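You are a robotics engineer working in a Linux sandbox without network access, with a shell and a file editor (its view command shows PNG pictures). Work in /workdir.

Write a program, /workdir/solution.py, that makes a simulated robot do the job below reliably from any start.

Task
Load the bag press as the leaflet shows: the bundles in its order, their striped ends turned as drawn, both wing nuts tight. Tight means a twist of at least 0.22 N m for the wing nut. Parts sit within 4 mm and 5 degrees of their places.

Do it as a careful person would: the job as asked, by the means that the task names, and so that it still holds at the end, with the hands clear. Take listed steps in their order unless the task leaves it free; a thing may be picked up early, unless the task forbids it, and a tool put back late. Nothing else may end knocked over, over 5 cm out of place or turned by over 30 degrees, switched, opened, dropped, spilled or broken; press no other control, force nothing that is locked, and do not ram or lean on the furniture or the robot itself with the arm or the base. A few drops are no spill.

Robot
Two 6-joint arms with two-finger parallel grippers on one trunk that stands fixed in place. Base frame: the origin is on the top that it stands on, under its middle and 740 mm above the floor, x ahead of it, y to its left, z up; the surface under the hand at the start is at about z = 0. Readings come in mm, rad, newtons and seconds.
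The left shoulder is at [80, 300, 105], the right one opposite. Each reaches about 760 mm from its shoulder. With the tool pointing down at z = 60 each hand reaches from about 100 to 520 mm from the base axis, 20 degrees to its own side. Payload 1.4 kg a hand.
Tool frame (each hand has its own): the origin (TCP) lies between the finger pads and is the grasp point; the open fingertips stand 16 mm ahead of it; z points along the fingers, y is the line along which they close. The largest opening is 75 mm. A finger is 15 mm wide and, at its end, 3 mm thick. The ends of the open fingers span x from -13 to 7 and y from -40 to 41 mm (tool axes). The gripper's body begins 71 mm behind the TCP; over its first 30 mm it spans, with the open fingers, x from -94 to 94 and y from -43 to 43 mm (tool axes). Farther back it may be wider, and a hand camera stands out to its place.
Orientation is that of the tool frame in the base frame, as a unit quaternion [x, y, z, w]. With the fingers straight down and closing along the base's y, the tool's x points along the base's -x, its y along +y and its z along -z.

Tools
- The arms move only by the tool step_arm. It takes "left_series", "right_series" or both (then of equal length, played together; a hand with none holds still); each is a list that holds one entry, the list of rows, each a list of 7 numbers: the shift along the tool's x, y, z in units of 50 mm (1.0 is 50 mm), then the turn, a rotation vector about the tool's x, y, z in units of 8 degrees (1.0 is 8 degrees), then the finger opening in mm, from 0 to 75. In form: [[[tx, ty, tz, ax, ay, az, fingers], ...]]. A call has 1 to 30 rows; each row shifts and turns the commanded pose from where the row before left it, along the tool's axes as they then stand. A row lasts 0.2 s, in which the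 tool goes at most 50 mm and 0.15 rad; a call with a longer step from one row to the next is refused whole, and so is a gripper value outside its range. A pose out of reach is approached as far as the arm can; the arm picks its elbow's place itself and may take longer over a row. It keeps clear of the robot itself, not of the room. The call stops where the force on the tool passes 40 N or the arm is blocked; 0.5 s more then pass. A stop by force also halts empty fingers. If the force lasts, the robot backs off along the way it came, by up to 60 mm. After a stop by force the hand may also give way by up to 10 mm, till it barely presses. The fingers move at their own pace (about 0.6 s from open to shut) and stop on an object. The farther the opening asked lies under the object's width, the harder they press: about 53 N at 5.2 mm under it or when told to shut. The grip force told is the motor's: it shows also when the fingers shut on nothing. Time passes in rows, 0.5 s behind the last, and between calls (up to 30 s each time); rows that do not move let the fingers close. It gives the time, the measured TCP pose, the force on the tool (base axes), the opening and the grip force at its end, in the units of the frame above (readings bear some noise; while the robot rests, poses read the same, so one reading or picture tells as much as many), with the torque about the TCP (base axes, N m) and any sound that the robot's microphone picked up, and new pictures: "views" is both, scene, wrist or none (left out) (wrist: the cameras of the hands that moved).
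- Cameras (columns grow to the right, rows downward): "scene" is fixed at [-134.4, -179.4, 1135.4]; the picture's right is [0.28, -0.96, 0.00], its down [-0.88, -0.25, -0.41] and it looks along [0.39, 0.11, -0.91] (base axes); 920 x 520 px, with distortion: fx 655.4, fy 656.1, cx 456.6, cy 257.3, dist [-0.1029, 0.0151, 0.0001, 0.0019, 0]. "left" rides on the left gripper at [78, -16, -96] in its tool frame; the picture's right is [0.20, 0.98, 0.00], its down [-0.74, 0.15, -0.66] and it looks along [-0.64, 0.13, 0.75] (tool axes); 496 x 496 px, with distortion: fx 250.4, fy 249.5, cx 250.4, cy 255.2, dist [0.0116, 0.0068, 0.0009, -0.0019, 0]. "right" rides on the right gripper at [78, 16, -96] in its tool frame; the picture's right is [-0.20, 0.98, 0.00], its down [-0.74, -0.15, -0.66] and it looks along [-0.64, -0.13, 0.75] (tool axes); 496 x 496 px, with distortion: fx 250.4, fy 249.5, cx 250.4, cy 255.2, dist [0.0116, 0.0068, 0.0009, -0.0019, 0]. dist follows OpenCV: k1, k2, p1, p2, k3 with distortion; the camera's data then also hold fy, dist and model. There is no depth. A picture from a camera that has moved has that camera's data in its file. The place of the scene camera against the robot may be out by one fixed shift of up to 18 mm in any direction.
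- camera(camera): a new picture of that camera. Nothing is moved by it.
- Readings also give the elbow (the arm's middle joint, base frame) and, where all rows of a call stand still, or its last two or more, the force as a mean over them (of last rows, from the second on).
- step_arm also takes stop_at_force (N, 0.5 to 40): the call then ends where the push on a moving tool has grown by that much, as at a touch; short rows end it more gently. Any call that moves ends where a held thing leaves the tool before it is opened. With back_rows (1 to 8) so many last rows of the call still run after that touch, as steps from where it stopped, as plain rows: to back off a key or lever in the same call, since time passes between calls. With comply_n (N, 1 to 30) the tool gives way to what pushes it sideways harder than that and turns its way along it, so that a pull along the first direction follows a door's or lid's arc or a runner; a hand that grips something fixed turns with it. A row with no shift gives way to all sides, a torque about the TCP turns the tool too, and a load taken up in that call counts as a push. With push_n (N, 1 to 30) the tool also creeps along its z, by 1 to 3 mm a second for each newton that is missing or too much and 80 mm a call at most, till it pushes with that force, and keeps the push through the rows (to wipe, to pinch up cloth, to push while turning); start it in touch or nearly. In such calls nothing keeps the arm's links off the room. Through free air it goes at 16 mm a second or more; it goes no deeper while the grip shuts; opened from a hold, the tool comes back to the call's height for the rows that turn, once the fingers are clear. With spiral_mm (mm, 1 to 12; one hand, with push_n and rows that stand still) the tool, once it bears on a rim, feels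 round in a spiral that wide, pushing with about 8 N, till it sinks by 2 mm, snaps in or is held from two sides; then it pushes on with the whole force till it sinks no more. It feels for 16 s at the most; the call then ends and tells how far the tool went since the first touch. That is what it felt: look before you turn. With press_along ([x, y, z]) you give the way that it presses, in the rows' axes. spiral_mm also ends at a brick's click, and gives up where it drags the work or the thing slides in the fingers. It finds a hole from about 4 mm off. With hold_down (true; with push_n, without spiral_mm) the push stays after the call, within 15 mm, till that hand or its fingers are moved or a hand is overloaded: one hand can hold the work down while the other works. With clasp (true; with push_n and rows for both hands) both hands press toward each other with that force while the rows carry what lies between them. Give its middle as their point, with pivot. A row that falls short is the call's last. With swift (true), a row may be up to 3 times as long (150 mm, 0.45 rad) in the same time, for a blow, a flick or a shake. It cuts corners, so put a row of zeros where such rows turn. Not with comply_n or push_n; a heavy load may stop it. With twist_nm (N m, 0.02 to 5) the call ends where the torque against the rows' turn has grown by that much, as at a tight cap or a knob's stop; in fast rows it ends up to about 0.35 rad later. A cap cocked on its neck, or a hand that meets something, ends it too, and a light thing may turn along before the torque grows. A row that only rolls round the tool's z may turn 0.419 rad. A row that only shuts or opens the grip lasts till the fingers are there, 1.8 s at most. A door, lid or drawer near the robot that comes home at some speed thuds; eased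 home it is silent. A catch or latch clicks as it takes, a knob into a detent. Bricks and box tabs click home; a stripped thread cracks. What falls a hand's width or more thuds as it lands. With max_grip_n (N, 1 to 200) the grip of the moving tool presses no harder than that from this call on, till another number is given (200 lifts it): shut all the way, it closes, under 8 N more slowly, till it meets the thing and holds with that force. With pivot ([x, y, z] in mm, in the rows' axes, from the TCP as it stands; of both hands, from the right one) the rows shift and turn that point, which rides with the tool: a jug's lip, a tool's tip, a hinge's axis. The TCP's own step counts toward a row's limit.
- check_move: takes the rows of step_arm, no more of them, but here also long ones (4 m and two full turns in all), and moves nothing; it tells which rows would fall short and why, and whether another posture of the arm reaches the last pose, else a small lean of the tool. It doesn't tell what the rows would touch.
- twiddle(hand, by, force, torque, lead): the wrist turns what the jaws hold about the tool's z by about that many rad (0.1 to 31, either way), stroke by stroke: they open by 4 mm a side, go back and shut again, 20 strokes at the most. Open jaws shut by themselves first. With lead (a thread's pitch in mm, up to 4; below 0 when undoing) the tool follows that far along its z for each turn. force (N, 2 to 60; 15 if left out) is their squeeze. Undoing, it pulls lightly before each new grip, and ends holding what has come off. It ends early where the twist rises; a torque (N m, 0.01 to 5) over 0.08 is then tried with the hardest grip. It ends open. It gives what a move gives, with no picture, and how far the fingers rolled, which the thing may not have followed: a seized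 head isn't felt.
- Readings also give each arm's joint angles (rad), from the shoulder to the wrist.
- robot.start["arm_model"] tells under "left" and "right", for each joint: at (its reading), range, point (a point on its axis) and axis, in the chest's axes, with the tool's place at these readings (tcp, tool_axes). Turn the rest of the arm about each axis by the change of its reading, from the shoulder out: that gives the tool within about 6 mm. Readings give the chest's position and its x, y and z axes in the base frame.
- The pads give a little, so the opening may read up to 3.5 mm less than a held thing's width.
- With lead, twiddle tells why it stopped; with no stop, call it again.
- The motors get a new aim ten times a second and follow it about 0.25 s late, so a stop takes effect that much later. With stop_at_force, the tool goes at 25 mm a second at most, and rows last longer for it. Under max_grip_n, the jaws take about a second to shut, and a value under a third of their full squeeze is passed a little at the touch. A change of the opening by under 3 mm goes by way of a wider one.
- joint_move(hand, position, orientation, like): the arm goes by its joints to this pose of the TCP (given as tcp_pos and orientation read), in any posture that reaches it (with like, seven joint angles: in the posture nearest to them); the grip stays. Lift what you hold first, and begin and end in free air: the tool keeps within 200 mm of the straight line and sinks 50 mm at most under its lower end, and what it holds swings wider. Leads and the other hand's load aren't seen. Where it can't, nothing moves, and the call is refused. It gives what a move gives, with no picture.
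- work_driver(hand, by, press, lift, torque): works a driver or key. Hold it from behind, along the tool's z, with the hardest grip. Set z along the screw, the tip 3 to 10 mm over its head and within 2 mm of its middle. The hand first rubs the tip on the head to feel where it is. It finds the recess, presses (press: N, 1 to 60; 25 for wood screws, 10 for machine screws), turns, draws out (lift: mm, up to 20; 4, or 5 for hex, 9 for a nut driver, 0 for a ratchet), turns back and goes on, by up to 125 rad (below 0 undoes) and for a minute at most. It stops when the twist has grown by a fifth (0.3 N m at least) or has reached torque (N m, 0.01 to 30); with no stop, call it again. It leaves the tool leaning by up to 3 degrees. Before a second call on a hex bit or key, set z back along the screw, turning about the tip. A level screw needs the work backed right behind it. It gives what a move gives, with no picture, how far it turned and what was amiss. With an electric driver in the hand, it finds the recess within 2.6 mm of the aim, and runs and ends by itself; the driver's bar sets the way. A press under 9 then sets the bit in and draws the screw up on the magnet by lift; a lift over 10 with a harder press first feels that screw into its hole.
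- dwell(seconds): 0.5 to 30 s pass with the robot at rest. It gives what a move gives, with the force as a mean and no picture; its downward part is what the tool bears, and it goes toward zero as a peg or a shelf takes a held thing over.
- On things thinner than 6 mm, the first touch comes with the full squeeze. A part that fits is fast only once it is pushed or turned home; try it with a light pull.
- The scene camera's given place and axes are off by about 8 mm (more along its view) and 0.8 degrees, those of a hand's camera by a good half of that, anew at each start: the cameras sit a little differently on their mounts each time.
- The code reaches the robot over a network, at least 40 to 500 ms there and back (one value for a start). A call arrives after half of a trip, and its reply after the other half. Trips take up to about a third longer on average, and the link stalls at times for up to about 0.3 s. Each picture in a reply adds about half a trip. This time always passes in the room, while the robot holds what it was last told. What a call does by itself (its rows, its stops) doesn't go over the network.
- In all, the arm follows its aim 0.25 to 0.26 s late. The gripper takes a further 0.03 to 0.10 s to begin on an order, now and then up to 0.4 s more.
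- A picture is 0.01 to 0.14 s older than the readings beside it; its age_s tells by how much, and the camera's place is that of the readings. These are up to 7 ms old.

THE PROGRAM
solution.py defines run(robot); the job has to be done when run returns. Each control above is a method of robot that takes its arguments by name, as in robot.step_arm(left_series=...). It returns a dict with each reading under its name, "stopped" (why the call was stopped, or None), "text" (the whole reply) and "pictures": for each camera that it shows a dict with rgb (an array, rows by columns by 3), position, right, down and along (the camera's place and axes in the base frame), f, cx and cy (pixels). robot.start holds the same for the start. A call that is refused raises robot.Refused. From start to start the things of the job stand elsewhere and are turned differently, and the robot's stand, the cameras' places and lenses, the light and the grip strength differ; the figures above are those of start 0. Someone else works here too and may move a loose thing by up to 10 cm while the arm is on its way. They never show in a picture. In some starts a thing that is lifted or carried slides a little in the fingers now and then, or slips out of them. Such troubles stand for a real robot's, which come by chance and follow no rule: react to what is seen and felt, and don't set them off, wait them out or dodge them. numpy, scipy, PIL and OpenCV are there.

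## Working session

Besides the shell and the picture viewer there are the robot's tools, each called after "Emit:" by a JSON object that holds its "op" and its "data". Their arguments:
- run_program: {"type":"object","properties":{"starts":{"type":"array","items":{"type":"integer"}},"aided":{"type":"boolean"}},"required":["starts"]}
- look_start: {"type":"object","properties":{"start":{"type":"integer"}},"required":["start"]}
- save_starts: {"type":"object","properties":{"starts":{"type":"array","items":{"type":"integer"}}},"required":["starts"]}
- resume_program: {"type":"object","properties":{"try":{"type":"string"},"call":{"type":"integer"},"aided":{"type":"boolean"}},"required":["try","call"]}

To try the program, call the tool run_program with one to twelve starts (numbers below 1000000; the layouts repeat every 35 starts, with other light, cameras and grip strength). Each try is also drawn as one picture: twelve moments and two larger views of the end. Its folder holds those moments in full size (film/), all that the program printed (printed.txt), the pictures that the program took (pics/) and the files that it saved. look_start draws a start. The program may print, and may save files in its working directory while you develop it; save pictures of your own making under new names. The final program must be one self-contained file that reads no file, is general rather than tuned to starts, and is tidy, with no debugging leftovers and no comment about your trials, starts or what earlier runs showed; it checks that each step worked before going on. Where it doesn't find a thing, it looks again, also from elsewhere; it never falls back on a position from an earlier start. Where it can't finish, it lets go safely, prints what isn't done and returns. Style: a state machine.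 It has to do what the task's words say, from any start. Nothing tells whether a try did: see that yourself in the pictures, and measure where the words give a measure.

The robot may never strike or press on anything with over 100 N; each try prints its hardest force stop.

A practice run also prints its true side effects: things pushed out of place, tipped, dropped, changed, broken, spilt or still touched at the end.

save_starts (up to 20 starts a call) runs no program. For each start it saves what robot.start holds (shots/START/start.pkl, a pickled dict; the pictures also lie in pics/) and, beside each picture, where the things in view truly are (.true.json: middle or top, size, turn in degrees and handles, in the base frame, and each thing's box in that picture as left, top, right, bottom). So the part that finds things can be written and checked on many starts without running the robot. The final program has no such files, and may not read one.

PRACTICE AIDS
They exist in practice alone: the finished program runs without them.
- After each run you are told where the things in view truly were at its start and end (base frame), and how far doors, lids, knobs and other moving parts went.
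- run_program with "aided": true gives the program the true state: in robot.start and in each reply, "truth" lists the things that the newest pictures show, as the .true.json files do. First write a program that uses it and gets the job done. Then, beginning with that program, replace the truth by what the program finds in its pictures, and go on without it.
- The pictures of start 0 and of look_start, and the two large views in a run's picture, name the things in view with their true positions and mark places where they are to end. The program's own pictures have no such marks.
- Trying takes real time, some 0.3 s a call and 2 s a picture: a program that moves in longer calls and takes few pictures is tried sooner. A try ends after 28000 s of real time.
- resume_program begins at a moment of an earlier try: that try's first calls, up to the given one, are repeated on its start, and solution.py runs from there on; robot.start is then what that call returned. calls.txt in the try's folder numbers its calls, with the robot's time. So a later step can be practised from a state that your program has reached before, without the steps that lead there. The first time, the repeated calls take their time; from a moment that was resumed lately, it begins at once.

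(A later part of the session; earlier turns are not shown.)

```bash
cd /workdir && cat src/e_world.py
```

```text
from d_pictures import *
# ------------------------------------------------------------------------------------------
# The world: one estimate of the arms' errors, the scene camera's place and the things' poses,
# improved by each picture as in a Kalman filter.
# ------------------------------------------------------------------------------------------

BLOCK = {'left': slice(0, 30), 'right': slice(30, 60), 'scene': slice(60, 66)}
ERRORS = np.r_[ArmModel.SPREAD, ArmModel.SPREAD, 14, 14, 18, [0.014] * 3]
ON_TABLE = np.array([100, 100, 0.03, 0.0002, 0.0002, 0.25])
SLIDE, PINCH = np.array([1, 0.1, 1, 0.002, 0.006, 0.002]), shift(z=10)


def climb(score, start, spread, rounds, tries=300):
    """A random search from start for the best score; spread is a matrix that scales the steps."""
    rng = np.random.default_rng(0)
    for k in range(rounds):
        samples = np.vstack([start, start + 0.6 ** k * rng.normal(size=(tries, len(spread))) @ spread])
        start = samples[score(samples).argmax()]
    return start


class Sighting:
    """How a thing showed: the length of outline in view, in pixels, the share of it that was found,
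    and the share where the table showed instead."""

    def __init__(self, length=0., found=0., bare=0.):
        self.length, self.found, self.bare = length, found, bare
        self.confirmed = bool(length > 20 and found > 0.5 and bare < 0.12)
        self.refuted = bool(length > 20 and bare > 0.2)
        self.likely = bool(length > 20 and found > 0.3 and not self.refuted)


class World:
    def __init__(self):
        self.press, self.leaflet, self.parts = Thing('press'), Thing('leaflet'), [Thing('bundle', colour) for colour in COLOURS]
        self.parts += [Thing(kind) for kind in ('board', 'board', 'beam', 'nut', 'nut', 'washer', 'washer', 'sleeve', 'sleeve')]
        self.things = [self.press] + self.parts[:6] + [self.leaflet, Thing('ream')] + self.parts[6:]
        self.block = {thing: slice(66 + 6 * k, 72 + 6 * k) for k, thing in enumerate(self.things)}
        self.errors, self.joints = np.zeros(66), {}
        self.cov = np.diag(np.r_[ERRORS, np.zeros(6 * len(self.things))] ** 2)

    def doubt(self, thing, spread, frame=np.eye(4)):
        """Allow that the thing has shifted and turned by about spread, along its own axes or those of a frame on it."""
        block, R = self.block[thing], frame[:3, :3]
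        moves = np.block([[R, np.cross(frame[:3, 3], R.T).T], [0 * R, R]]) * spread
        moves[5] *= not thing.round
        self.cov[block, block] += moves @ moves.T

    def place(self, thing, where, spread, hand=None):
        """Take the thing to be at where, give or take spread; with hand, it rides along with that hand."""
        thing.pose, thing.hand = where, hand
        thing.hold = inv(where) @ self.model(hand).tool(self.joints[hand]) if hand else None
        self.cov[self.block[thing]] = self.cov[:, self.block[thing]] = 0
        self.doubt(thing, spread)

    def pinch(self, part, hand):
        """The fingers have shut on the part.  A small one they have drawn to their middle."""
        tool = self.model(hand).tool(self.joints[hand])
        if part.long:
            self.place(part, part.pose, [1.5, 1.5, 0.8, 0.01, 0.015, 0.02], hand)
        else:
            aside = (part.pose[:3, 3] - tool[:3, 3]) @ tool[:3, 1] * tool[:3, 1]
            self.place(part, shift(*-aside) @ part.pose, [0.5, 0.5, 0.4, 0.002, 0.002, 0.1], hand)

    def turn_round(self, thing):
        """Swap the thing's two ends in the estimate."""
        change = np.zeros(len(self.cov))
        change[self.block[thing]][5] = np.pi
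        self.accept(change, self.cov)

    def model(self, side, change=np.zeros(66)):
        return ArmModel(side, (self.errors + change[:66])[BLOCK[side]])

    def follow(self, joints):
        """Take note of the arms' postures."""
        for side, q in joints.items():
            rest, kept = slice(BLOCK[side].stop - 6, BLOCK[side].stop), np.exp(-sweep(q - self.joints.get(side, q)) / 120)
            self.errors[rest] *= kept
            self.cov[rest] *= kept
            self.cov[:, rest] *= kept
            self.cov[rest, rest] += np.diag(ERRORS[rest] ** 2) * (1 - kept ** 2)
            self.joints[side] = q
        for thing in self.things:
            if thing.hand:
                thing.pose = self.model(thing.hand).tool(self.joints[thing.hand]) @ inv(thing.hold)

    def find_mount(self, shots):
        """Learn where a hand's camera sits from where the open fingers show in its pictures."""
        shot, side = shots[0], shots[0].camera
        corners = FINGER_EDGE + [0, shot.opening[side] / 2, 0]
        edges = np.concatenate([np.linspace(corners[:-1], corners[1:], 13) * [1, sign, 1] for sign in (1, -1)], 1)

        def pixels(points, shifts):
            return shot.project(apply(inv(shift(*shifts.T) @ CAMERA[side]), points.reshape(-1, 3)))

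        def score(shifts):
            at = pixels(edges[1::2], shifts)
            return sum(np.sqrt(norm(each.colour(at + k * normals) - each.colour(at - k * normals))).clip(max=7).sum(1)
                       for each in shots for k in (1, 3))

        normals = unit(pixels(edges[2::2], np.zeros(3)) - pixels(edges[1::2], np.zeros(3)))[:, ::-1] * [-1, 1]
        rough = climb(score, np.zeros(3), 5 * np.eye(3), 4, 1000)
        self.errors[BLOCK[side]][18:21] = climb(score, rough, np.diag([0.8, 0.8, 3]) @ CAMERA[side][:3, :3].T, 6)

    def camera(self, shot, change=np.zeros(66)):
        if shot.camera == 'scene':
            return shot.given @ twist((self.errors + change[:66])[BLOCK['scene']])
        return self.model(shot.camera, change).camera(shot.joints[shot.camera])

    def in_view(self, shot, things, change):
        """The things' poses in the camera's frame, were the estimate changed by change."""
        places = [self.model(thing.hand, change).tool(shot.joints[thing.hand]) @ inv(thing.hold) if thing.hand else thing.pose
                  for thing in things]
        return inv(self.camera(shot, change)) @ np.array([T @ twist(change[self.block[thing]]) for thing, T in zip(things, places)])

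    def slopes(self, shot, things, change):
        """How each pose of in_view twists with each element of change."""
        slopes = np.zeros((len(things), 6, len(change)))
        back = inv(self.in_view(shot, things, change))
        for name in {shot.camera} | {thing.hand for thing in things if thing.hand}:
            for k in range(66)[BLOCK[name]]:
                D = back @ self.in_view(shot, things, change + 1e-5 * (np.arange(len(change)) == k)) * 1e5
                slopes[..., k] = D[:, [0, 1, 2, 2, 0, 1], [3, 3, 3, 1, 2, 0]]
        for slope, thing in zip(slopes, things):
            slope[:, self.block[thing]] = np.kron(np.eye(2), twist(change[self.block[thing]])[:3, :3].T)
        return slopes

    def hidden(self, shot, points, change=None):
        """Which points, in the camera's frame, lie behind the robot or behind a thing."""
        known = [thing for thing in self.things if thing.pose is not None]
        change = np.zeros(len(self.cov)) if change is None else change
        robot = TRUNK + [item for side in SIDES for item in
                         body_of(side, self.model(side, change).frames(shot.joints[side]), shot.opening[side])]
        back = inv(self.camera(shot, change))
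        screens = [(back @ T, solid, 0.012) for T, solid in robot]
        screens += [(M, solid, 0.) for thing, M in zip(known, self.in_view(shot, known, change) if known else []) for solid in thing.looks]
        hidden, rays = ~shot.shows(points), unit(points)
        for M, solid, blur in screens:
            middle, back = apply(M, solid.middle), inv(M)
            margin = blur * norm(middle) - 0.3
            near = ~hidden & (norm(np.cross(rays, middle)) < solid.radius + margin)
            if near.any() and solid.distance(back[:3, 3]) > 12:
                hidden[near] = solid.hides(back[:3, 3], apply(back, points[near]), margin)
        return hidden

    def outlines(self, shot, things, change):
        """The edge points of things that should show: owner, point, direction and tones of each."""
        poses = self.in_view(shot, things, change)
        pieces = [thing.outline(eye) for thing, eye in zip(things, inv(poses)[:, :3, 3])]
        owner = np.repeat(range(len(things)), [len(points) for points, _, _ in pieces])
        points, along, tones = map(np.concatenate, zip(*pieces))
        shown = ~self.hidden(shot, apply(poses[owner], points[:, None])[:, 0], change)
        return owner[shown], points[shown], along[shown], tones[shown]

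    def fit(self, shot, things, within=np.inf):
        """The change that brings the things' outlines onto the picture's edges, what is then left of the doubt,
        and how each thing showed."""
        n = len(self.cov)
        change, narrowing = np.zeros(n), 1.
        for turn in range(7):
            if turn in (0, 1) and (turn == 0 or far):
                owner, points, along, tones = self.outlines(shot, things, change)
                if len(owner) < 5:
                    return np.zeros(n), self.cov, [Sighting()] * len(things)
                slopes = self.slopes(shot, things, change)[owner]
            poses = self.in_view(shot, things, change)[owner]
            nudged = apply(poses, points[:, None] + 0.01 * np.vstack([np.zeros(3), np.eye(3)]))
            pixels = shot.project(nudged)
            pixels, flow = pixels[:, 0], 100 * (pixels[:, 1:] - pixels[:, :1])
            tangents = np.einsum('nk,nkj->nj', along, flow)
            normals = unit(tangents)[:, ::-1] * [-1, 1]
            pulls = np.einsum('nkj,nj->nk', flow, normals)
            J = np.einsum('nk,nkj->nj', np.c_[pulls, np.cross(points, pulls)], slopes)
            doubt = np.sqrt(((J @ self.cov) * J).sum(1).clip(0, within ** 2))
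            if turn == 0:
                far = np.median(doubt) > 10
                if far:
                    change, narrowing = self.search(shot, pixels, flow, points, normals, tones, slopes), 0.4
                    continue
            reach = np.clip(1.5 * doubt, 1.5, 14) * narrowing + 0.8
            offsets = shot.find_edges(pixels, normals, tones, reach)
            weight = np.minimum(norm(tangents) / 6, 1) * np.isfinite(offsets)
            weight /= np.array([thing.edge_noise for thing in things])[owner] ** 2 * (1 + np.bincount(owner, weight)[owner] / 40)
            wanted = np.nan_to_num(offsets) + J @ change
            misfit = np.nan_to_num(offsets)
            for scale in (reach, reach / 2, reach / 2):
                weighted = J.T * (weight / (1 + (misfit / scale) ** 2))
                cov = np.linalg.solve(np.eye(n) + self.cov @ weighted @ J, self.cov)
                change = cov @ weighted @ wanted
                misfit = wanted - J @ change
            narrowing *= 0.5
            if reach.max() < 1.6:
                break
        length = norm(tangents).clip(max=12) * (tones != TONE['darker'])
        found = np.isfinite(offsets) & (abs(misfit) < 1 + 0.4 * norm(pulls))
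        bare = shot.tone(pixels - 2 * normals) == TONE['table']
        sums = [np.bincount(owner, length * share, len(things)) for share in (1, found, bare & ~found)]
        return change, (cov + cov.T) / 2, [Sighting(total, a / (total + 1e-9), b / (total + 1e-9)) for total, a, b in zip(*sums)]

    def search(self, shot, pixels, flow, points, normals, tones, slopes):
        """A rough change that lays the outlines on the right tones, however far off they are."""
        few = np.flatnonzero(tones != TONE['darker'])[::len(tones) // 300 + 1]
        moves = np.einsum('nkj,nki->inj', np.concatenate([flow, np.cross(points[:, :, None], flow, axis=1)], 1)[few], slopes[few])

        def score(changes):
            at = pixels[few] + np.tensordot(changes, moves, 1)
            inner, outer = (shot.tone(at + k * normals[few]) for k in (-4, 4))
            return ((inner & tones[few] > 0) * (1. + (outer == TONE['table'])) - (inner == TONE['table'])).sum(1)

        variances, axes = np.linalg.eigh(self.cov)
        return climb(score, np.zeros(len(self.cov)), (axes * np.sqrt(variances.clip(0))).T, 6, 1500)

    def accept(self, change, cov):
        turn = np.eye(len(cov))
        for thing, block in self.block.items():
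            step = twist(change[block])
            turn[block, block] = np.kron(np.eye(2), step[:3, :3].T)
            if thing.hand:
                thing.hold = inv(step) @ thing.hold
            elif thing.pose is not None:
                thing.pose = thing.pose @ step
        self.errors, self.cov = self.errors + change[:66], turn @ cov @ turn.T
        self.follow(self.joints)

    def see(self, shot, things=None):
        """Learn from a picture.  Returns how each thing showed; those that it refutes teach nothing."""
        self.follow(shot.joints)
        things = [thing for thing in things or self.things if thing.pose is not None]
        sightings = dict.fromkeys(self.things, Sighting())
        while things:
            change, cov, results = self.fit(shot, things)
            sightings.update(zip(things, results))
            if not any(result.refuted for result in results):
                self.accept(change, cov)
                break
            things = [thing for thing in things if not sightings[thing].refuted]
        return sightings

    def find_in_fingers(self, shot, part):
        """Take a held part to have slid or swung between the fingers, if the picture fits that clearly better.
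        Returns whether the picture shows the part at all."""
        self.doubt(part, 0.3 * SLIDE, part.hold @ PINCH)
        hold, cov, (unmoved,) = part.hold, self.cov, self.fit(shot, [part])[2]
        best = unmoved.likely * (unmoved.found + (0.1 if part.long else 0.25)), hold, np.zeros(len(cov)), cov
        for swing in np.arange(-16, 17, 2 if part.long else 8) * DEG:
            part.hold, self.cov = hold @ PINCH @ spin(1, swing) @ inv(PINCH), cov.copy()
            self.doubt(part, SLIDE * [3, 1, 2, 1, 3 if part.long else 12, 1], part.hold @ PINCH)
            change, narrowed, (sighting,) = self.fit(shot, [part], within=8.)
            if sighting.confirmed and sighting.found > best[0]:
                best = sighting.found, part.hold, change, narrowed
        part.hold = best[1]
        self.accept(*best[2:])
        return best[0] > 0

    def tell_ends(self, shot, bundle):
        """Swap a bundle's ends if the picture fits that clearly better."""
        found = []
        for _ in range(2):
            found.append(self.fit(shot, [bundle])[2][0].found)
            self.turn_round(bundle)
        if found[1] > max(found[0] + 0.05, 0.6):
            self.turn_round(bundle)

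    def blanked(self, shot):
        """The picture with the things whose places are known marked as such in its tones."""
        shot, known = copy.copy(shot), [thing for thing in self.things if thing.pose is not None]
        shot.tones = shot.tones.copy()
        for thing in known:
            for solid in thing.looks:
                points = apply(inv(self.camera(shot)) @ thing.pose, solid.points)
                if (ahead := points[:, 2] > 15).any():
                    cv2.fillConvexPoly(shot.tones, cv2.convexHull(np.int32(shot.project(points[ahead]).round())), TONE['known'])
        return shot

    def guesses(self, shot, thing, z):
        """Poses at the height z where the picture's tones look like the thing, each with its merit."""
        rng, shot = np.random.default_rng(0), shot if z else self.blanked(shot)
        camera, solids = shift(z=-z) @ self.camera(shot), [solid for solid in thing.looks if solid.tones & ~TONE['darker']]
        back, eye, each = inv(camera), camera[:3, 3], 48 // len(solids)
        _, blobs, stats, _ = cv2.connectedComponentsWithStats(np.uint8(shot.tones.T & solids[0].tones > 0))
        sizes = stats[blobs, cv2.CC_STAT_AREA]
        pixels = np.argwhere((blobs > 0) & (sizes > 20) & (rng.random(sizes.shape) < 400 / sizes))
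        if len(pixels) < 8:
            return []
        rays = unit(shot.rays(pixels)) @ camera[:3, :3].T
        rays = (rays / -rays[:, 2:].clip(max=-0.01))[rays[:, 2] < (-0.45 if thing.kind == 'washer' else -0.22)]
        rays = rays[~self.hidden(shot, apply(back, eye + rays * (eye[2] - solids[0].middle[2])))]
        if len(rays) < 8:
            return []
        inner = np.vstack([solid.middle + rng.uniform(0.55, 0.95, (each, 1)) * (np.resize(rng.permutation(solid.edge), (each, 3)) - solid.middle)
                           for solid in solids])
        tones, rim = np.repeat([solid.tones for solid in solids], each), BULK[thing.kind][0]
        telling, area = np.where(tones & PLAIN, 0.25, 1.), np.repeat([solid.area for solid in solids], each)
        outer = rng.permutation(rim.edge + 7 * unit((rim.face_a + rim.face_b) * [1, 1, 0]))[:32]

        def score(places):
            poses = back @ flat(*places.T)
            inside, around = (shot.tone(shot.project(apply(poses, points))) for points in (inner, outer))
            shown = np.maximum((inside != TONE['known']) @ telling, (0.8 if thing.long else 0.55) * telling.sum())
            return ((inside & tones > 0) @ telling / shown * (1 + 0.7 * np.isin(around, (TONE['table'], TONE['known'])).mean(1))
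                    - 1.5 * (inside == TONE['table']) @ area / area.sum() - 0.3 * (around & solids[0].tones > 0).mean(1))

        rays, yaws = rng.choice(rays, 12000), rng.uniform(-1, 1, 12000) * (70 * DEG if thing.kind == 'leaflet' else np.pi)
        within = apply(spin(2, yaws), rng.choice(inner[tones == tones[0]], (len(yaws), 1)))[:, 0]
        places = np.c_[(eye + rays * (eye[2] - within[:, 2:]) - within)[:, :2], yaws]
        places = places[(norm(places[:, :2] - [300, 0]) < 750) & (places[:, 0] > 0)]
        places, best = places[np.argsort(-score(places))], []
        spread = np.diag([rim.radius / 12 + 2] * 2 + [15 / (rim.radius + 30)])
        while len(places) and len(best) < 5:
            ends = np.array([climb(score, places[0] + [0, 0, turn], spread, 4, 200) for turn in (0, np.pi)])
            best.append(ends[score(ends).argmax()])
            places = places[norm(places[:, :2] - places[0, :2]) > rim.radius / 4 + 15]
        merits = score(np.array(best)) if best else []
        return [(merit, flat(*place, z)) for merit, place in zip(merits, best) if merit > (1.45 if tones[0] & PLAIN else 0.8)]

    def find(self, shots, thing, z=0.):
        """Look for a thing whose place is not known, on the table or at the height z.  Returns whether the pictures show it."""
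        guesses = [(merit, place, shot) for shot in shots for merit, place in self.guesses(shot, thing, z)]
        for _, place, shot in sorted(guesses, key=lambda guess: -guess[0])[:8]:
            if any(solid.distance(apply(inv(T) @ place, thing.looks[0].middle)) < 3
                   for rest in self.things if rest.pose is not None for T, solid in rest.bulk()):
                continue
            self.follow(shot.joints)
            self.place(thing, place, ON_TABLE)
            change, cov, (sighting,) = self.fit(shot, [thing], within=3.)
            whole = thing.outline(inv(self.in_view(shot, [thing], change))[0, :3, 3])[0]
            if sighting.confirmed and len(self.outlines(shot, [thing], change)[0]) > 0.5 * len(whole) * thing.small:
                self.accept(change, cov)
                votes = [self.see(another, [thing])[thing] for another in shots if another is not shot]
                if sum(vote.refuted - vote.confirmed for vote in votes) < 1:
                    return True
            thing.pose = None
        return False
```

```bash
cd /workdir && cat src/f_planning.py src/g_arms.py
```

```text
from e_world import *
# ------------------------------------------------------------------------------------------
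# Planning: which hand takes a part how, and along which way.
# ------------------------------------------------------------------------------------------

ROOMY, LOAD_MARGIN, LOOSE_JOINT, USABLE = 14., 8., 0.14, 0.2
HOVER, ENTRY, HEADROOM, SPARE, OPEN = 55., ROD_TOP + 7, 32., 12., 75.
TIP_HEIGHT = {'bundle': 5., 'board': 2., 'beam': 4., 'sleeve': 12., 'washer': 1.8, 'nut': 2.5}
HUB_TIPS, WING_TIPS, AROUND_WINGS = 4., 7., 68.
ANY_TURN, HALF_TURN = np.arange(-180, 180, 10) * DEG, np.array([0, np.pi])
SAME_TURNS = {'bundle': np.zeros(1), 'board': HALF_TURN, 'beam': HALF_TURN,
              'sleeve': ANY_TURN, 'washer': ANY_TURN, 'nut': HALF_TURN}
PARKED = {'left': np.array([1.1, -0.3, 1.5, 1.35, 0., 0.]), 'right': np.array([-1.1, -0.3, 1.5, 1.35, 0., 0.])}


def other(side):
    return SIDES[side == 'left']


def grasp(tip_height, tilt, offset=0.):
    """The tool in a part's frame, facing along x, with the fingertips tip_height over the part's underside."""
    height = tip_height + 16 * np.cos(tilt) + np.maximum(7 * np.sin(tilt), -6 * np.sin(tilt))
    return aim(np.stack([offset - 13 * np.sin(tilt) + np.cos(tilt), 0 * tilt, height], -1), 0., tilt)


def grasps(kind):
    """The ways to hold a part, and what speaks against each."""
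    if kind not in LONG:
        turn, tilt = grid([0, -12, 12, -22, 22, 90, 82, 98] if kind == 'nut' else [0], range(-20, 30 if kind == 'washer' else 48, 4)).T * DEG
        crosswise = turn > 1
        return (spin(2, turn) @ grasp(TIP_HEIGHT[kind] + 4 * crosswise, tilt),
                0.6 * abs(tilt - 12 * DEG) + abs(wrap(turn, np.pi / 2)) + 0.5 * crosswise)
    turn, tilt, offset = grid(HALF_TURN[:2 if kind == 'bundle' else 1], np.arange(-24, 44, 4) * DEG, np.arange(-45, 62, 5)).T
    return spin(2, turn) @ grasp(TIP_HEIGHT[kind], tilt, offset), 0.3 * abs(tilt) + abs(offset) / 200


def awkward_grasps(kind):
    """Holds that only serve to fetch a part out of a tight spot: askew, off its middle, steep, high or rolled."""
    if kind in LONG:
        turn, tilt, offset, skew = grid(HALF_TURN, np.arange(20, 48, 4) * DEG, np.arange(-45, 46, 15), pair(20 * DEG)).T
        return spin(2, turn) @ flat(offset, 0, skew) @ grasp(TIP_HEIGHT[kind], tilt), 0.3 * tilt + abs(offset) / 200
    tall = kind == 'sleeve'
    tilt, offset, roll = grid(np.arange(-20, 56, 4) * DEG, (-3.5, 0, 3.5), np.arange(-tall, 1 + tall) * 10 * DEG).T
    return grasp(TIP_HEIGHT[kind] + 7 * tall, tilt, offset) @ spin(0, roll), 0.3 * abs(tilt) + abs(offset) / 20 + abs(roll)


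def span(kind, hold):
    """How wide the part is between the fingers."""
    askew = abs(hold[..., 0, 1])
    return np.where((kind == 'nut') & (askew > 0.7), LENGTH[kind], WIDTH[kind] + 8 * (kind in LONG) * (askew > 0.25))


class Space:
    """The room that one arm has while the other is parked.  Postures near those in balked are avoided."""

    def __init__(self, world, side, without=None, balked=()):
        self.side, self.model, self.press = side, world.model(side), world.press
        self.balked = [q for owner, q in balked if owner == side]
        parked = body_of(other(side), world.model(other(side)).frames(PARKED[other(side)]), OPEN)
        self.obstacles = [(None, *item) for item in TRUNK + parked]
        self.obstacles += [(thing, *item) for thing in world.things if thing is not without and not thing.hand for item in thing.bulk()]
        self.middles = np.array([apply(T, solid.middle) for _, T, solid in self.obstacles])
        self.radii = np.array([solid.radius for _, _, solid in self.obstacles])

    def clearance(self, q, opening, load=None, support=None):
        """The least gap at each posture.  load is a part in the hand.
        support is what the fingertips may come close to, 'table' or 'stack'; without it the arm keeps well over the table."""
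        frames = self.model.frames(q)
        body = body_of(self.side, frames, opening)
        tips = [solid for _, solid in FINGER_BULK[:2]] if support else []
        if load:
            body += [(frames[-1] @ inv(load.hold), solid) for solid in BULK[load.kind]]
        gaps = np.full(len(q), 2 * ROOMY)
        for i, (T, solid) in enumerate(body):
            excuse, margin = ROOMY * (solid in tips), LOAD_MARGIN * bool(load and i == len(body) - 1)
            gaps = np.minimum(gaps, apply(T, solid.corners)[..., 2].min(1) + excuse - (0 if support or i == 0 else PRESS_TOP))
            apart = norm(apply(T, solid.middle[None]) - self.middles).min(0) - self.radii - solid.radius
            for k in np.flatnonzero(apart < 2 * ROOMY + margin):
                thing, U, obstacle = self.obstacles[k]
                if thing or i > 0 or norm(U[:3, 3] - FOOT[self.side][:3, 3]) > 1:
                    kept = margin + (-excuse * (thing.fitted and support == 'stack') if thing else 2)
                    gaps = np.minimum(gaps, separation(T, solid, U, obstacle, 2 * ROOMY + max(kept, 0)) - kept)
            if i > 2:
                gaps = np.minimum(gaps, separation(T, solid, frames[0], LINK_BULK[0], 2 * ROOMY))
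        return gaps

    def rate(self, tools, way, opening, support):
        """How well the arm reaches each tool pose along the shifts of way: from 0 (not at all) to 1."""
        q = self.model.joints(way[:, None] @ tools.reshape(-1, 4, 4))
        opening = np.broadcast_to(opening, tools.shape[:-2]).ravel()
        quality = np.minimum(slack(q).min(0) / LOOSE_JOINT, 1)
        for balked in self.balked:
            quality[(sweep(q - balked) < 60).any(0)] = 0
        for postures in q:
            live = quality > USABLE
            if live.any():
                quality[live] = np.minimum(quality[live], self.clearance(postures[live], opening[live], support=support) / ROOMY)
        return np.where(quality > USABLE, quality, 0).reshape(tools.shape[:-2])

    def route(self, start, goal, opening, load=None, leeway=1.):
        """Postures that lead from start to goal, or None.  They come closer to things than either end does by leeway at most."""
        ends = self.clearance(np.array([start, goal]), opening, load)
        rng = np.random.default_rng(0)
        raised = [self.model.upward(q, height)[-1] for q in (start, goal) for height in (15, 35, 70, 130)]
        nodes = np.array([start, goal, PARKED[self.side], *(q for q in raised if slack(q) > 0)])
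        known = {}

        def free(i, j):
            if (i, j) not in known:
                q = np.linspace(nodes[i], nodes[j], int(sweep(nodes[j] - nodes[i]) / 14) + 2)
                wanted = np.min([ends[k] - leeway + sweep(q - nodes[k]) / (8 * leeway) for k in (0, 1)], 0).clip(max=ROOMY)
                known[i, j] = (self.clearance(q, opening, load) >= wanted).all()
            return known[i, j]

        for spread in (0., 0.15, 0.3, 0.5):
            share = rng.uniform(-0.3, 1.3, (120 if spread else 0, 1)).clip(0, 1)
            extra = start + (goal - start) * share + spread * rng.normal([0, -0.7, -0.7, 0, 0, 0], 1, (len(share), 6))
            extra = extra[slack(extra) > 0.05]
            if len(extra):
                nodes = np.vstack([nodes, extra[self.clearance(extra, opening, load) >= 2 * ROOMY - 1]])
            cost = sweep(nodes[:, None] - nodes) + 60
            for _ in range(60):
                for edge in (edge for edge in known if not known[edge]):
                    cost[edge] = np.inf
                before, path = dijkstra(cost, indices=0, return_predecessors=True)[1], [1]
                while path[0] > 0:
                    path.insert(0, before[path[0]])
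                if path[0] < 0:
                    break
                if all(free(i, j) for i, j in zip(path, path[1:])):
                    return nodes[path[1:]]
        return None

    def way_off(self, part, opening):
        """The sideways shift that frees a part, just gripped, from what lies close beside it."""
        shifts = shift(*np.vstack([[0, 0], circle(6, n=8), circle(12, n=8)]).T)
        poses = shift(z=8) @ shifts @ part.pose
        q = self.model.joints(shift(z=[[0], [HOVER - 8]]) @ poses @ part.hold)
        room = np.min([self.clearance(np.nan_to_num(q[0]), opening, support='stack')]
                      + [separation(poses, BULK[part.kind][0], U, obstacle, 7) for _, U, obstacle in self.obstacles], 0)
        return shifts[np.where(slack(q).min(0) > 0.02, room - norm(shifts[:, :2, 3]) / 5, -np.inf).argmax()]

    def views(self, point, distances):
        """Free postures in which the hand's camera has point in plain sight."""
        yaw, tilt, roll, distance = grid(ANY_TURN[::2], np.arange(-10, 61, 10) * DEG, [-0.3, 0, 0.3], distances).T
        sight = CAMERA[self.side][:3, 3] + distance[:, None] * [-0.3, 0, 0.954]
        q = self.model.joints(aim(point, yaw, tilt, roll) @ shift(*-sight.T))
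        q = q[slack(q) > LOOSE_JOINT]
        q = q[self.clearance(q, OPEN) >= 2 * ROOMY - 1] if len(q) else q
        eyes, free = self.model.camera(q)[:, :3, 3], np.ones(len(q), bool)
        for _, T, solid in self.obstacles:
            if solid.distance(apply(inv(T), point)) > 1:
                free &= ~solid.hides(apply(inv(T), point), apply(inv(T), eyes))
        return q[free]


class Carry:
    """One part's journey: by which hand, held how, to which pose, and whether that is its seat.
    Near the rods' tops the part may be rolled about its length."""

    def __init__(self, space, hold, goal, roll=0., final=True):
        self.side, self.press, self.hold, self.roll, self.final = space.side, space.press, hold, roll, final
        self.place, self.top = (inv(self.press.pose) @ goal, ENTRY) if final else (goal, goal[2, 3] + HOVER)

    @property
    def goal(self):
        return self.press.pose @ self.place if self.final else self.place

    def at(self, heights):
        """The part's poses with its underside at these heights over its goal."""
        return way_in(self.goal, self.roll, heights) @ self.goal


def way_in(goal, roll, heights):
    """The shifts of goal that bring it to these heights."""
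    heights = np.asarray(heights, float)
    rolls = roll * np.clip(1 - (ENTRY - heights) / (6 * abs(roll) / DEG + 1), 0, 1)
    return goal @ shift(z=heights - goal[2, 3]) @ spin(0, rolls) @ inv(goal)


def ways_to_seat(space, kind, seat, holds):
    """For each hold: its quality at the seat and the best carry with it."""
    goals = seat @ spin(2, ANY_TURN if kind == 'nut' else SAME_TURNS[kind])
    middle = max(ENTRY - 48, seat[2, 3])
    heights = np.unique(np.r_[np.linspace(seat[2, 3], middle, 4), np.linspace(middle, ENTRY, 5)])
    best = [(0., None)] * len(holds)
    for roll in np.array([0, 4, -4, 7, -7, 10, -10] if kind in LONG else [0]) * DEG:
        quality = space.rate(goals[:, None] @ holds, way_in(seat, roll, heights), span(kind, holds) + SPARE, 'stack')
        quality *= 1 - 3.5 * abs(roll)
        if kind == 'nut':
            quality = np.minimum(quality, 0.25 + 0.75 * np.min([np.roll(quality, k, 0) for k in range(8)], 0))
        merit = quality + 0.01 * sum(np.roll(quality, k, 0) for k in range(-3, 4)) * (quality > 0)
        for k, i in enumerate(merit.argmax(0)):
            if quality[i, k] > best[k][0]:
                best[k] = quality[i, k], Carry(space, holds[k], goals[i], roll * np.sign(goals[i, :3, 0] @ seat[:3, 0]))
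        if quality.max() > 0.6:
            break
    return best


def ways_to_take(space, kind, places, holds):
    """The quality of each hold on a part at each of places, and the turn of the part's frame that gives it."""
    turns = spin(2, SAME_TURNS[kind][::3 if len(places) > 1 and LENGTH[kind] < 50 else 1])
    quality = space.rate((places[:, None] @ turns)[:, :, None] @ holds, shift(z=[0, HOVER]), span(kind, holds) + SPARE,
                         'stack' if places[0, 2, 3] > 10 else 'table')
    merit = quality + 0.01 * sum(np.roll(quality, k, 1) for k in range(-3, 4)) * (quality > 0)
    return quality.max(1), turns[merit.argmax(1)]


def free_spots(space, kind, is_bare):
    """Poses on the bare table where a part has room all round."""
    yaws = np.arange(0, 360 if kind == 'bundle' else 180 if LENGTH[kind] > 50 else 1, 20) * DEG
    spots = flat(*grid(np.arange(110, 540, 35), np.arange(-560, 561, 35), yaws).T)
    cover = grid(np.linspace(-1, 1, 9) * (LENGTH[kind] / 2 + 12), np.array([-1, 0, 1]) * (WIDTH[kind] / 2 + 15), [0])
    spots = spots[is_bare(apply(spots, cover)).all(1)]
    for _, U, obstacle in space.obstacles:
        spots = spots[separation(spots, BULK[kind][0], U, obstacle, 21) > 20]
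    return spots


def plan_carry(spaces, part, seat, is_bare):
    """The best carry that brings the part to its seat, or else to a spot from where it can go there; or None."""
    holds, faults = grasps(part.kind)
    takes, puts, options = [], [], []
    for side, space in spaces.items():
        (at_start,), (turns,) = ways_to_take(space, part.kind, part.pose[None], holds)
        at_seat = ways_to_seat(space, part.kind, seat, holds)
        for hold, fault, take, turn, (put, carry) in zip(holds, faults, at_start, turns, at_seat):
            if take:
                takes.append((take - 0.3 * fault, side, turn @ hold))
            if put:
                puts.append((put - 0.3 * fault, side, hold))
            if take and put:
                options.append((min(take, put) + 0.3 * put - 0.3 * fault,
                                Carry(space, turn @ hold, carry.goal @ inv(turn), carry.roll * turn[0, 0])))
    if max([score for score, _, _ in takes], default=0) < 0.3:
        holds, faults = awkward_grasps(part.kind)
        for side, space in spaces.items():
            (at_start,), (turns,) = ways_to_take(space, part.kind, part.pose[None], holds)
            takes += [(take - 0.3 * fault, side, turn @ hold) for hold, fault, take, turn in zip(holds, faults, at_start, turns) if take]
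    if takes and puts and max([score for score, _ in options], default=0) < 0.5 * max(score for score, _, _ in puts):
        options += detours(spaces, part, takes, puts, is_bare)
    return max(options, key=lambda option: option[0])[1] if options else None


def detours(spaces, part, takes, puts, is_bare):
    """Carries to a spot on the table, by one of takes, from where one of puts reaches the seat."""
    def best_few(items):
        items = sorted(items, key=lambda item: -item[0])
        return [item for side in SIDES for facing in (-1, 1)
                for item in [item for item in items if item[1] == side and item[2][0, 0] * facing >= 0][:2]]

    spots = free_spots(spaces['left'], part.kind, is_bare)
    onward = np.zeros(len(spots))
    for score, side, hold in best_few(puts) if len(spots) else []:
        onward = np.maximum(onward, ways_to_take(spaces[side], part.kind, spots, hold[None])[0][:, 0] * score)
    spots, onward, options = spots[onward > 0], onward[onward > 0], []
    for score, side, hold in best_few(takes) if len(spots) else []:
        (quality, turns) = (array[:, 0] for array in ways_to_take(spaces[side], part.kind, spots, hold[None]))
        merit = quality * onward * score - norm(spots[:, :2, 3] - part.pose[:2, 3]) / 5000
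        k = np.where(quality > 0, merit, -1).argmax()
        if quality[k]:
            options.append((0.5 * merit[k], Carry(spaces[side], hold, spots[k] @ turns[k], final=False)))
    return options


def plan_strokes(spaces, nut):
    """How to turn a nut on its rod the farthest at a time: the hand, its tilt, and its least and greatest yaw."""
    yaws, tilts, best = np.arange(-180, 180, 5) * DEG, np.arange(2, 46, 3) * DEG, (0,)
    tools = flat(*nut.pose[:2, 3], yaws, NUT_HOME) @ grasp(HUB_TIPS + 0 * tilts, tilts)[:, None]
    way = shift(z=[0, nut.pose[2, 3] - NUT_HOME + WING_TIPS - HUB_TIPS])
    for side, space in spaces.items():
        free = np.minimum(*(space.rate(tools, way, opening, 'stack') for opening in (WIDTH['nut'], AROUND_WINGS))) > 0.45
        for (tilt, row), first in itertools.product(zip(tilts, free), range(len(yaws))):
            count = np.argmin(np.r_[np.roll(row, -first), False])
            if count > best[0]:
                best = count, side, tilt, yaws[first], yaws[first] + (count - 1) * 5 * DEG
    return best[1:] if best[0] > 12 else None


from f_planning import *
# ------------------------------------------------------------------------------------------
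# Moving an arm.
# ------------------------------------------------------------------------------------------

FRICTION_LAG = np.array([4, 8, 8, 10, 8, 10]) / 1000
ROW_UNITS = np.repeat([50., 8 * DEG], 3)


class Setback(Exception):
    """Something did not go as planned."""


class Arm:
    """Moves one hand to true poses.  The rows are steps from the last command, so that command is tracked here."""

    def __init__(self, job, side):
        self.job, self.side = job, side
        self.command, self.opening = self.joints, OPEN

    def reading(self, name):
        return self.job.reply[f'{self.side}_{name}']

    @property
    def joints(self):
        return read_joints(self.job.reply, self.side)

    @property
    def model(self):
        return self.job.world.model(self.side)

    @property
    def tool(self):
        return self.model.tool(self.joints)

    @property
    def load(self):
        return next((part for part in self.job.world.parts if part.hand == self.side), None)

    def run(self, postures, **options):
        """Pass through the postures, each in as few rows as may be.  Only a twist that was asked for may stop the call."""
        if not slack(np.array(postures)).min() > -0.01:
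            raise Setback('a pose is out of reach')
        path = [self.command]
        for goal in postures:
            fine = links(np.linspace(path[-1], goal, 11))[-1]
            steps = inv(fine[:-1]) @ fine[1:]
            speed = np.maximum(norm(steps[:, :3, 3]) / 44, Rotation.from_matrix(steps[:, :3, :3]).magnitude() / 0.135)
            path += [*np.linspace(path[-1], goal, int(10 * speed.max()) + 2)[1:]]
        poses = links(np.array(path))[-1]
        rows = [(untwist(step) / ROW_UNITS).tolist() + [self.opening] for step in inv(poses[:-1]) @ poses[1:]]
        for first in range(0, len(rows), 30):
            reply = self.job.note(self.job.robot.step_arm(**{self.side + '_series': [rows[first:first + 30]]}, **options))
            if reply['stopped']:
                break
        self.command = path[-1]
        if reply['stopped'] or np.greater(gap(poses[-1], links(self.joints)[-1]), (25, 0.2)).any():
            self.command = self.joints
            if not (reply['stopped'] and 'twist_nm' in options):
                raise Setback(reply['stopped'] or 'the arm fell short')
        return reply

    def relax(self):
        """In free air the command lies no farther from the joints than their friction allows."""
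        self.command = np.clip(self.command, self.joints - FRICTION_LAG, self.joints + FRICTION_LAG)

    def grip(self, opening):
        if opening != self.opening:
            self.opening = float(opening)
            self.run([self.command] * 4)

    def swing(self, *route):
        """Go straight by the joints from posture to posture, pausing at each."""
        self.relax()
        self.run(np.repeat(route, 2, 0))

    def travel(self, goal):
        """Go to the posture goal, round whatever is in the way."""
        if not slack(goal) > 0:
            raise Setback('a pose is out of reach')
        space = Space(self.job.world, self.side)
        for leeway in (1., 4.):
            route = space.route(self.joints, goal, self.reading('gripper_width'), self.load, leeway)
            if route is not None:
                return self.swing(*route)
        raise Setback('there is no free way')

    def line(self, *poses, step=15., **options):
        """Go straight from pose to pose."""
        self.relax()
        poses = [self.model.tool(self.command), *poses]
        self.run(self.model.joints(np.vstack([between(A, B, step) for A, B in zip(poses, poses[1:])])), **options)

    def rise(self, height):
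        self.relax()
        self.run(self.model.upward(self.command, max(height, 0)))

    def creep(self, poses, within=0.5):
        """Come to the first pose and go on through the others, making up at each for the joints' lag."""
        self.relax()
        goals = self.model.joints(poses)
        for _ in range(6):
            if gap(self.tool, poses[0])[0] < within:
                break
            self.nudge(goals[0] - self.joints)
        for before, goal in zip(goals, goals[1:]):
            self.nudge(goal - before + 0.6 * (before - self.joints))

    def nudge(self, change):
        rows = int(np.nan_to_num(sweep(change)) / 6) + 1
        self.run(np.linspace(self.command, self.command + change, rows + 1)[[*range(1, rows + 1), rows]])

    def shove(self, motions, **options):
        """Apply each of motions, given in the base frame, to the command as it stands, whatever the hand presses on."""
        return self.run(self.model.joints(motions @ self.model.tool(self.command)), **options)
```

```bash
cd /workdir && sed -n 1,320p src/h_job.py
```

```text
from g_arms import *
# ------------------------------------------------------------------------------------------
# The job, as a state machine: each state is a method that returns the next state.
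# ------------------------------------------------------------------------------------------

SURVEY_POINTS = [(330, 60), (330, 220), (450, 120), (380, 420), (330, -80), (200, 100), (180, 420)]
DRAWN_BANDS = np.array([(-51., 227.), (152., 234.), (-51., 153.)])
HOPS = np.vstack([[0, 0], circle(1.2, n=6), circle(2.2, n=10)])
TIGHT_READING = 0.65
ON_STACK, NUDGED = np.array([1, 1, 0.3, 0.003, 0.003, 0.01]), np.array([2, 2, 0, 0, 0, 0.02])
PATIENCE = collections.defaultdict(lambda: 16, survey=4, search=7, recover=10, regrip=80, stroke=80)


def read_panel(world, shot, near):
    """The colour of the bundle drawn about at near, and whether its stripe is on the right; None if that is not plain."""
    def points(middles, along, across):
        places = middles[:, None] + grid(along, across) @ [[1, -0.165], [0.4, 1]]
        return apply(inv(world.camera(shot)) @ world.leaflet.pose, on_leaflet(places))

    def ink(middles, along, across=(-1, 1)):
        return np.log(shot.colour(shot.project(points(middles, along, across))) + 4)

    middles = near + grid(*[np.arange(-22, 23)] * 2)
    paper = ink(middles, np.outer((1, -1), (8, 10, 12, 14)).ravel()).mean(1)
    flank = ink(middles, np.outer((1, -1), (9, 13, 17, 21)).ravel(), [-6.5]).mean(1) - paper
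    band = ink(middles, (-3, 0, 3)).mean(1) - paper
    best = (np.ptp(band, axis=1) - flank.mean(1)).argmax()
    middle, band = middles[[best]], band[best] - band[best].mean()
    hues = np.array([(red, 0, blue) for red, blue, _ in (TONES[colour][0] for colour in COLOURS)])
    match = unit(hues - hues.mean(1, keepdims=True)) @ band
    left, right = (np.percentile((ink(middle, sign * np.arange(15, 23))[0] - paper[best]) @ unit(band), 85) for sign in (-1, 1))
    if (flank[best].mean() < -0.5 and match.max() > 0.15 and max(left, right) > 0.04 + 2 * abs(min(left, right))
            and not world.hidden(shot, points(middle, np.arange(-24, 25, 4), [0])[0]).any()):
        return COLOURS[match.argmax()], right > left
    return None


class Step:
    """One part to be fitted: its name and its seat in the press's frame, whose x runs to the right."""

    def __init__(self, name, seat):
        self.name, self.seat = name, seat

    def __str__(self):
        x = self.seat[0, 3]
        return f'fit the {"right " if x > 0 else "left " if x < 0 else ""}{self.name}'


class Job:
    def __init__(self, robot):
        self.robot, self.world = robot, World()
        self.note(robot.start)
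        self.arms = {side: Arm(self, side) for side in SIDES}
        self.arm = self.arms['left']
        self.steps = self.part = self.carry = self.origin = self.last_seen = self.attempt = self.offset = None
        self.axis = self.tilt = self.yaw = self.yaw_start = self.yaw_end = None
        self.shots, self.viewed, self.balked, self.to_tighten = [], [], [], []
        self.visits = collections.Counter()

    def run(self):
        """Pass from state to state.  Within one step of the job, no state is entered more often than PATIENCE allows."""
        state = self.begin
        while state:
            name = state.__name__
            self.visits[name] += 1
            try:
                state = state() if self.visits[name] <= PATIENCE[name] else self.give_up()
            except (Setback, self.robot.Refused) as trouble:
                print(f'Setback in {name}: {trouble}')
                state = self.recover

    # What several states need.

    def note(self, reply):
        self.reply = reply
        self.world.follow({side: read_joints(reply, side) for side in SIDES})
        return reply

    @property
    def seat(self):
        return self.world.press.pose @ self.steps[0].seat

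    def spaces(self, without=None):
        return {side: Space(self.world, side, without, self.balked) for side in SIDES}

    def balk(self):
        """Do not come at the part in the same way again."""
        if self.attempt:
            self.balked.append(self.attempt)
        self.attempt = None

    def park(self, side):
        if sweep(self.arms[side].joints - PARKED[side]) > 25:
            self.arms[side].travel(PARKED[side])

    def use(self, side):
        self.park(other(side))
        self.arm = self.arms[side]

    def shoot(self, camera):
        return Shot(self.robot.camera(camera=camera)['pictures'][camera], camera, self.reply)

    def look(self, thing, scene=False):
        """Learn from new pictures.  Loose parts that they do not show where expected are looked for.
        Returns whether they plainly show the thing where expected."""
        world, shots = self.world, [self.shoot(camera) for camera in [self.arm.side] + ['scene'] * scene]
        if thing.hand and not world.find_in_fingers(shots[0], thing) and thing.long and self.carry.final:
            raise Setback(f'the {thing} lies askew in the fingers')
        loose = [part for part in world.parts if not (part.hand or part.fitted or part.pose is None)]
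        if thing.kind == 'bundle' and thing in loose:
            world.tell_ends(shots[0], thing)
        for part in loose:
            world.doubt(part, 0.1 * NUDGED)
        sightings = [world.see(shot) for shot in shots]
        for part in loose:
            own = [sighting[part] for sighting in sightings]
            if not any(sighting.confirmed for sighting in own) and (part is thing or any(sighting.refuted for sighting in own)):
                world.doubt(part, 2 * NUDGED)
                if not any(world.see(shot, [part])[part].likely for shot in shots):
                    part.lose()
                    world.find(shots, part)
        return any(sighting[thing].confirmed for sighting in sightings)

    def peer_at(self, point, distances, merit, sides=SIDES):
        """A hand's picture of point, from a new view that merit(tools, sights) rates well; None if there is none."""
        options = []
        for side in sides:
            space = Space(self.world, side)
            q = space.views(point, distances)
            novelty = np.min([np.full(len(q), 500.)] + [norm(q - old) * 300 for owner, old in self.viewed if owner == side], 0)
            merits = novelty + merit(space.model.tool(q), unit(point - space.model.camera(q)[:, :3, 3]))
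            options += [(value, side, posture) for value, posture in zip(merits, q) if value > 0]
        if not options:
            return None
        _, side, posture = max(options, key=lambda option: option[0])
        self.viewed.append((side, posture))
        self.use(side)
        self.arm.grip(OPEN)
        self.arm.travel(posture)
        return self.shoot(side)

    def is_bare(self, points):
        """Which points of the table some picture has shown empty."""
        bare = np.zeros(points.shape[:-1], bool)
        for shot in self.shots:
            seen = apply(inv(self.world.camera(shot)), points)
            bare |= shot.shows(seen) & (shot.tone(shot.project(seen)) == TONE['table'])
        return bare

    def find_missing(self, shots):
        for thing in self.world.things:
            if thing.pose is None:
                self.world.find(shots, thing)
        self.note(self.reply)

    # Getting to know the table and the leaflet.

    def begin(self):
        """Lift both hands and swing them aside.  As the arms hide much, each posture gets its picture from above."""
        self.shots = [self.shoot('scene')]
        for side, arm in self.arms.items():
            arm.swing(np.r_[arm.joints[0], PARKED[side][1:]])
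        for share in (1.8, 1):
            for side, arm in self.arms.items():
                arm.swing(PARKED[side] * [share, 1, 1, 1, 1, 1])
            self.shots.append(self.shoot('scene'))
        return self.survey

    def survey(self):
        """Find the things, and learn each arm's errors from pictures taken high over the table."""
        def high_up(tools, sights):
            return np.where((tools[:, 2, 3] > 225) & (tools[:, 0, 3] < 400), -400 * sights[:, 2], -np.inf)

        world = self.world = World()
        self.find_missing(self.shots)
        votes = dict.fromkeys(world.things, 0)
        for side, sign in zip(SIDES, (1, -1)):
            shots = [self.peer_at(np.array([x, sign * y, 0.]), range(350, 651, 50), high_up, [side]) for x, y in SURVEY_POINTS]
            shots = [shot for shot in shots if shot]
            self.park(side)
            world.find_mount(shots)
            sightings = [item for shot in shots for item in world.see(shot).items() if item[1].length > 20]
            for thing, sighting in sightings:
                votes[thing] += sighting.confirmed - sighting.refuted
            if sum(sighting.confirmed for _, sighting in sightings) < max(7, 0.6 * len(sightings)):
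                raise Setback(f'the {side} camera does not agree with the rest')
            self.shots += shots
        for thing in world.things:
            if votes[thing] < 0:
                thing.pose = None
        self.find_missing(self.shots)
        for y in (0, 200, -200, 100, -100, 350, -350):
            if world.leaflet.pose is None and (shot := self.peer_at(np.array([580., y, 120]), range(450, 701, 50), high_up)):
                world.see(shot)
                self.find_missing([shot])
        if world.press.pose is None or world.leaflet.pose is None:
            raise Setback('the press or the leaflet is not in sight')
        if world.press.pose[:2, 1] @ world.press.pose[:2, 3] < 0:
            world.turn_round(world.press)
        return self.calibrate

    def calibrate(self):
        """Learn each arm's errors more closely, in postures like those of the work."""
        def low_down(tools, sights):
            return np.where(tools[:, 2, 3] > 100, -500 * tools[:, 2, 2] - 300, -np.inf)

        for side in reversed(SIDES):
            own = sorted((part.pose[:3, 3] for part in self.world.parts if part.pose is not None),
                         key=lambda point: norm(point - apply(FOOT[side], [350, 0, 0])))
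            for point in [*own[:2], *apply(self.world.press.pose, [(x, 0, PRESS_TOP) for x in (-ROD_X, 0, ROD_X)])]:
                if shot := self.peer_at(point, (220, 270, 320), low_down, [side]):
                    self.world.see(shot)
                    self.find_missing([shot])
                    self.shots.append(shot)
        return self.read_leaflet

    def read_leaflet(self):
        """Read off the order of the bundles and the side of each stripe, and list the steps."""
        leaflet, layers = self.world.leaflet, []
        facing = leaflet.pose[:3, :3] @ [np.sin(60 * DEG), 0, -np.cos(60 * DEG)]
        for band in DRAWN_BANDS:
            for _ in range(4):
                shot = self.peer_at(apply(leaflet.pose, on_leaflet(band)), (230, 280, 330),
                                    lambda tools, sights: 1500 * (sights @ facing - 0.5))
                if shot and (reading := read_panel(self.world, shot, band)):
                    layers.append(reading)
                    break
        if sorted(colour for colour, _ in layers) != sorted(COLOURS):
            raise Setback('the leaflet cannot be made out')
        print('The leaflet shows:', ', '.join(f'{colour} striped to the {SIDES[int(right)]}' for colour, right in layers))
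        self.steps, z = [], PRESS_TOP
        for (colour, right), cover in zip(layers, ('board', 'board', 'beam')):
            self.steps += [Step(f'{colour} bundle', flat(0, 0, 0 if right else np.pi, z)), Step(cover, shift(z=z + HEIGHT['bundle']))]
            z += HEIGHT['bundle'] + HEIGHT[cover]
        for kind, z in (('sleeve', z), ('washer', z + HEIGHT['sleeve']), ('nut', NUT_START)):
            self.steps += [Step(kind, shift(x, 0, z)) for x in pair(ROD_X)]
        return self.next_step

    def search(self):
        """Look for the part that is needed: from above with the arms out of the way, then from elsewhere with the hands."""
        def learn(shot):
            self.world.see(shot)
            self.find_missing([shot])
            if self.part and self.part.pose is None and self.part.kind == 'bundle':
                self.world.find([shot], self.part, self.seat[2, 3])

        for side in (self.arm.side, other(self.arm.side)):
            self.park(side)
        learn(self.shoot('scene'))
        points = [np.array([x, sign * y, 0.]) for x, y in SURVEY_POINTS for sign in (1, -1)]
        near = self.seat[:3, 3] if self.last_seen is None else self.last_seen
        for point in sorted([near * [1, 1, 0]] * 2 + points, key=lambda point: norm(point - near)):
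            if not self.candidates() and (shot := self.peer_at(point, (250, 330, 410), lambda tools, sights: -600 * sights[:, 2])):
                learn(shot)
        return self.plan if self.candidates() else self.search

    # Bringing a part to its seat.

    def candidates(self):
        """The parts that could serve for the present step, the nearest first."""
        parts = [part for part in self.world.parts if str(part) == self.steps[0].name and not part.fitted and part.pose is not None]
        return sorted(parts, key=lambda part: norm(part.pose[:2, 3] - self.seat[:2, 3]))

    def next_step(self):
        self.visits.clear()
        self.balked, self.viewed = [], []
        self.part = self.last_seen = self.attempt = None
        return self.plan if self.steps else self.reach_nut if self.to_tighten else self.finish

    def plan(self):
        """Choose the part, the hand and the hold, with a free way there and on to the goal."""
        if not self.candidates():
            return self.search
        if self.visits['plan'] > 4:
            self.balk()
        for part in self.candidates():
            for _ in range(5):
                spaces = self.spaces(part)
                carry = plan_carry(spaces, part, self.seat, self.is_bare)
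                if carry is None:
                    break
                space, width = spaces[carry.side], span(part.kind, carry.hold)
                start, goal = space.model.joints(np.array([shift(z=HOVER) @ part.pose, carry.at(carry.top)]) @ carry.hold)
                part.hold, self.attempt = carry.hold, (carry.side, start)
                if space.route(start, space.model.upward(goal, HEADROOM)[-1], width, part) is not None:
                    self.part, self.carry, self.last_seen = part, carry, part.pose[:3, 3]
                    return self.approach
                self.balk()
        self.balked = []
        raise Setback(f'no hand can fetch the {self.steps[0].name}')

    def approach(self):
        """Hover over the part and make sure that it still lies where it was seen."""
        part, carry = self.part, self.carry
        self.use(carry.side)
        self.arm.grip(span(part.kind, carry.hold) + SPARE)
        self.arm.travel(self.attempt[1])
        return self.descend if self.all_as_it_was(scene=part.long) else self.plan

    def all_as_it_was(self, scene=False):
        """Look whether the part, and what lies about it, is still where the plan had it."""
        part = self.part
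        before = {thing: thing.pose for thing in self.world.parts
                  if thing.pose is not None and norm(thing.pose[:3, 3] - part.pose[:3, 3]) < 250}
        self.world.doubt(part, NUDGED * [1, 1, 1, 1, 1, 1 if part.long else 4])
        self.look(part, scene)
        return all(thing.pose is not None and norm(thing.pose[:3, 3] - was[:3, 3]) < 5 for thing, was in before.items()) and (
            part.round or gap(part.pose, before[part])[1] < (3 if part.long else 6) * DEG)

    def descend(self):
        """Bring the fingertips down to just over the part, then beside it, looking each time."""
        arm, part, hold = self.arm, self.part, self.carry.hold
        over = HEIGHT[part.kind] - TIP_HEIGHT[part.kind] + 5
        hover = arm.tool
        arm.line(shift(z=over + 8) @ part.pose @ hold, shift(z=over) @ part.pose @ hold)
        if self.all_as_it_was():
            goal = part.pose @ hold
            arm.creep(shift(z=[over, over / 2, 3, 0]) @ goal, within=1.2)
            if arm.tool[2, 3] > goal[2, 3] + 3:
                raise Setback('the hand does not get down to the part')
```

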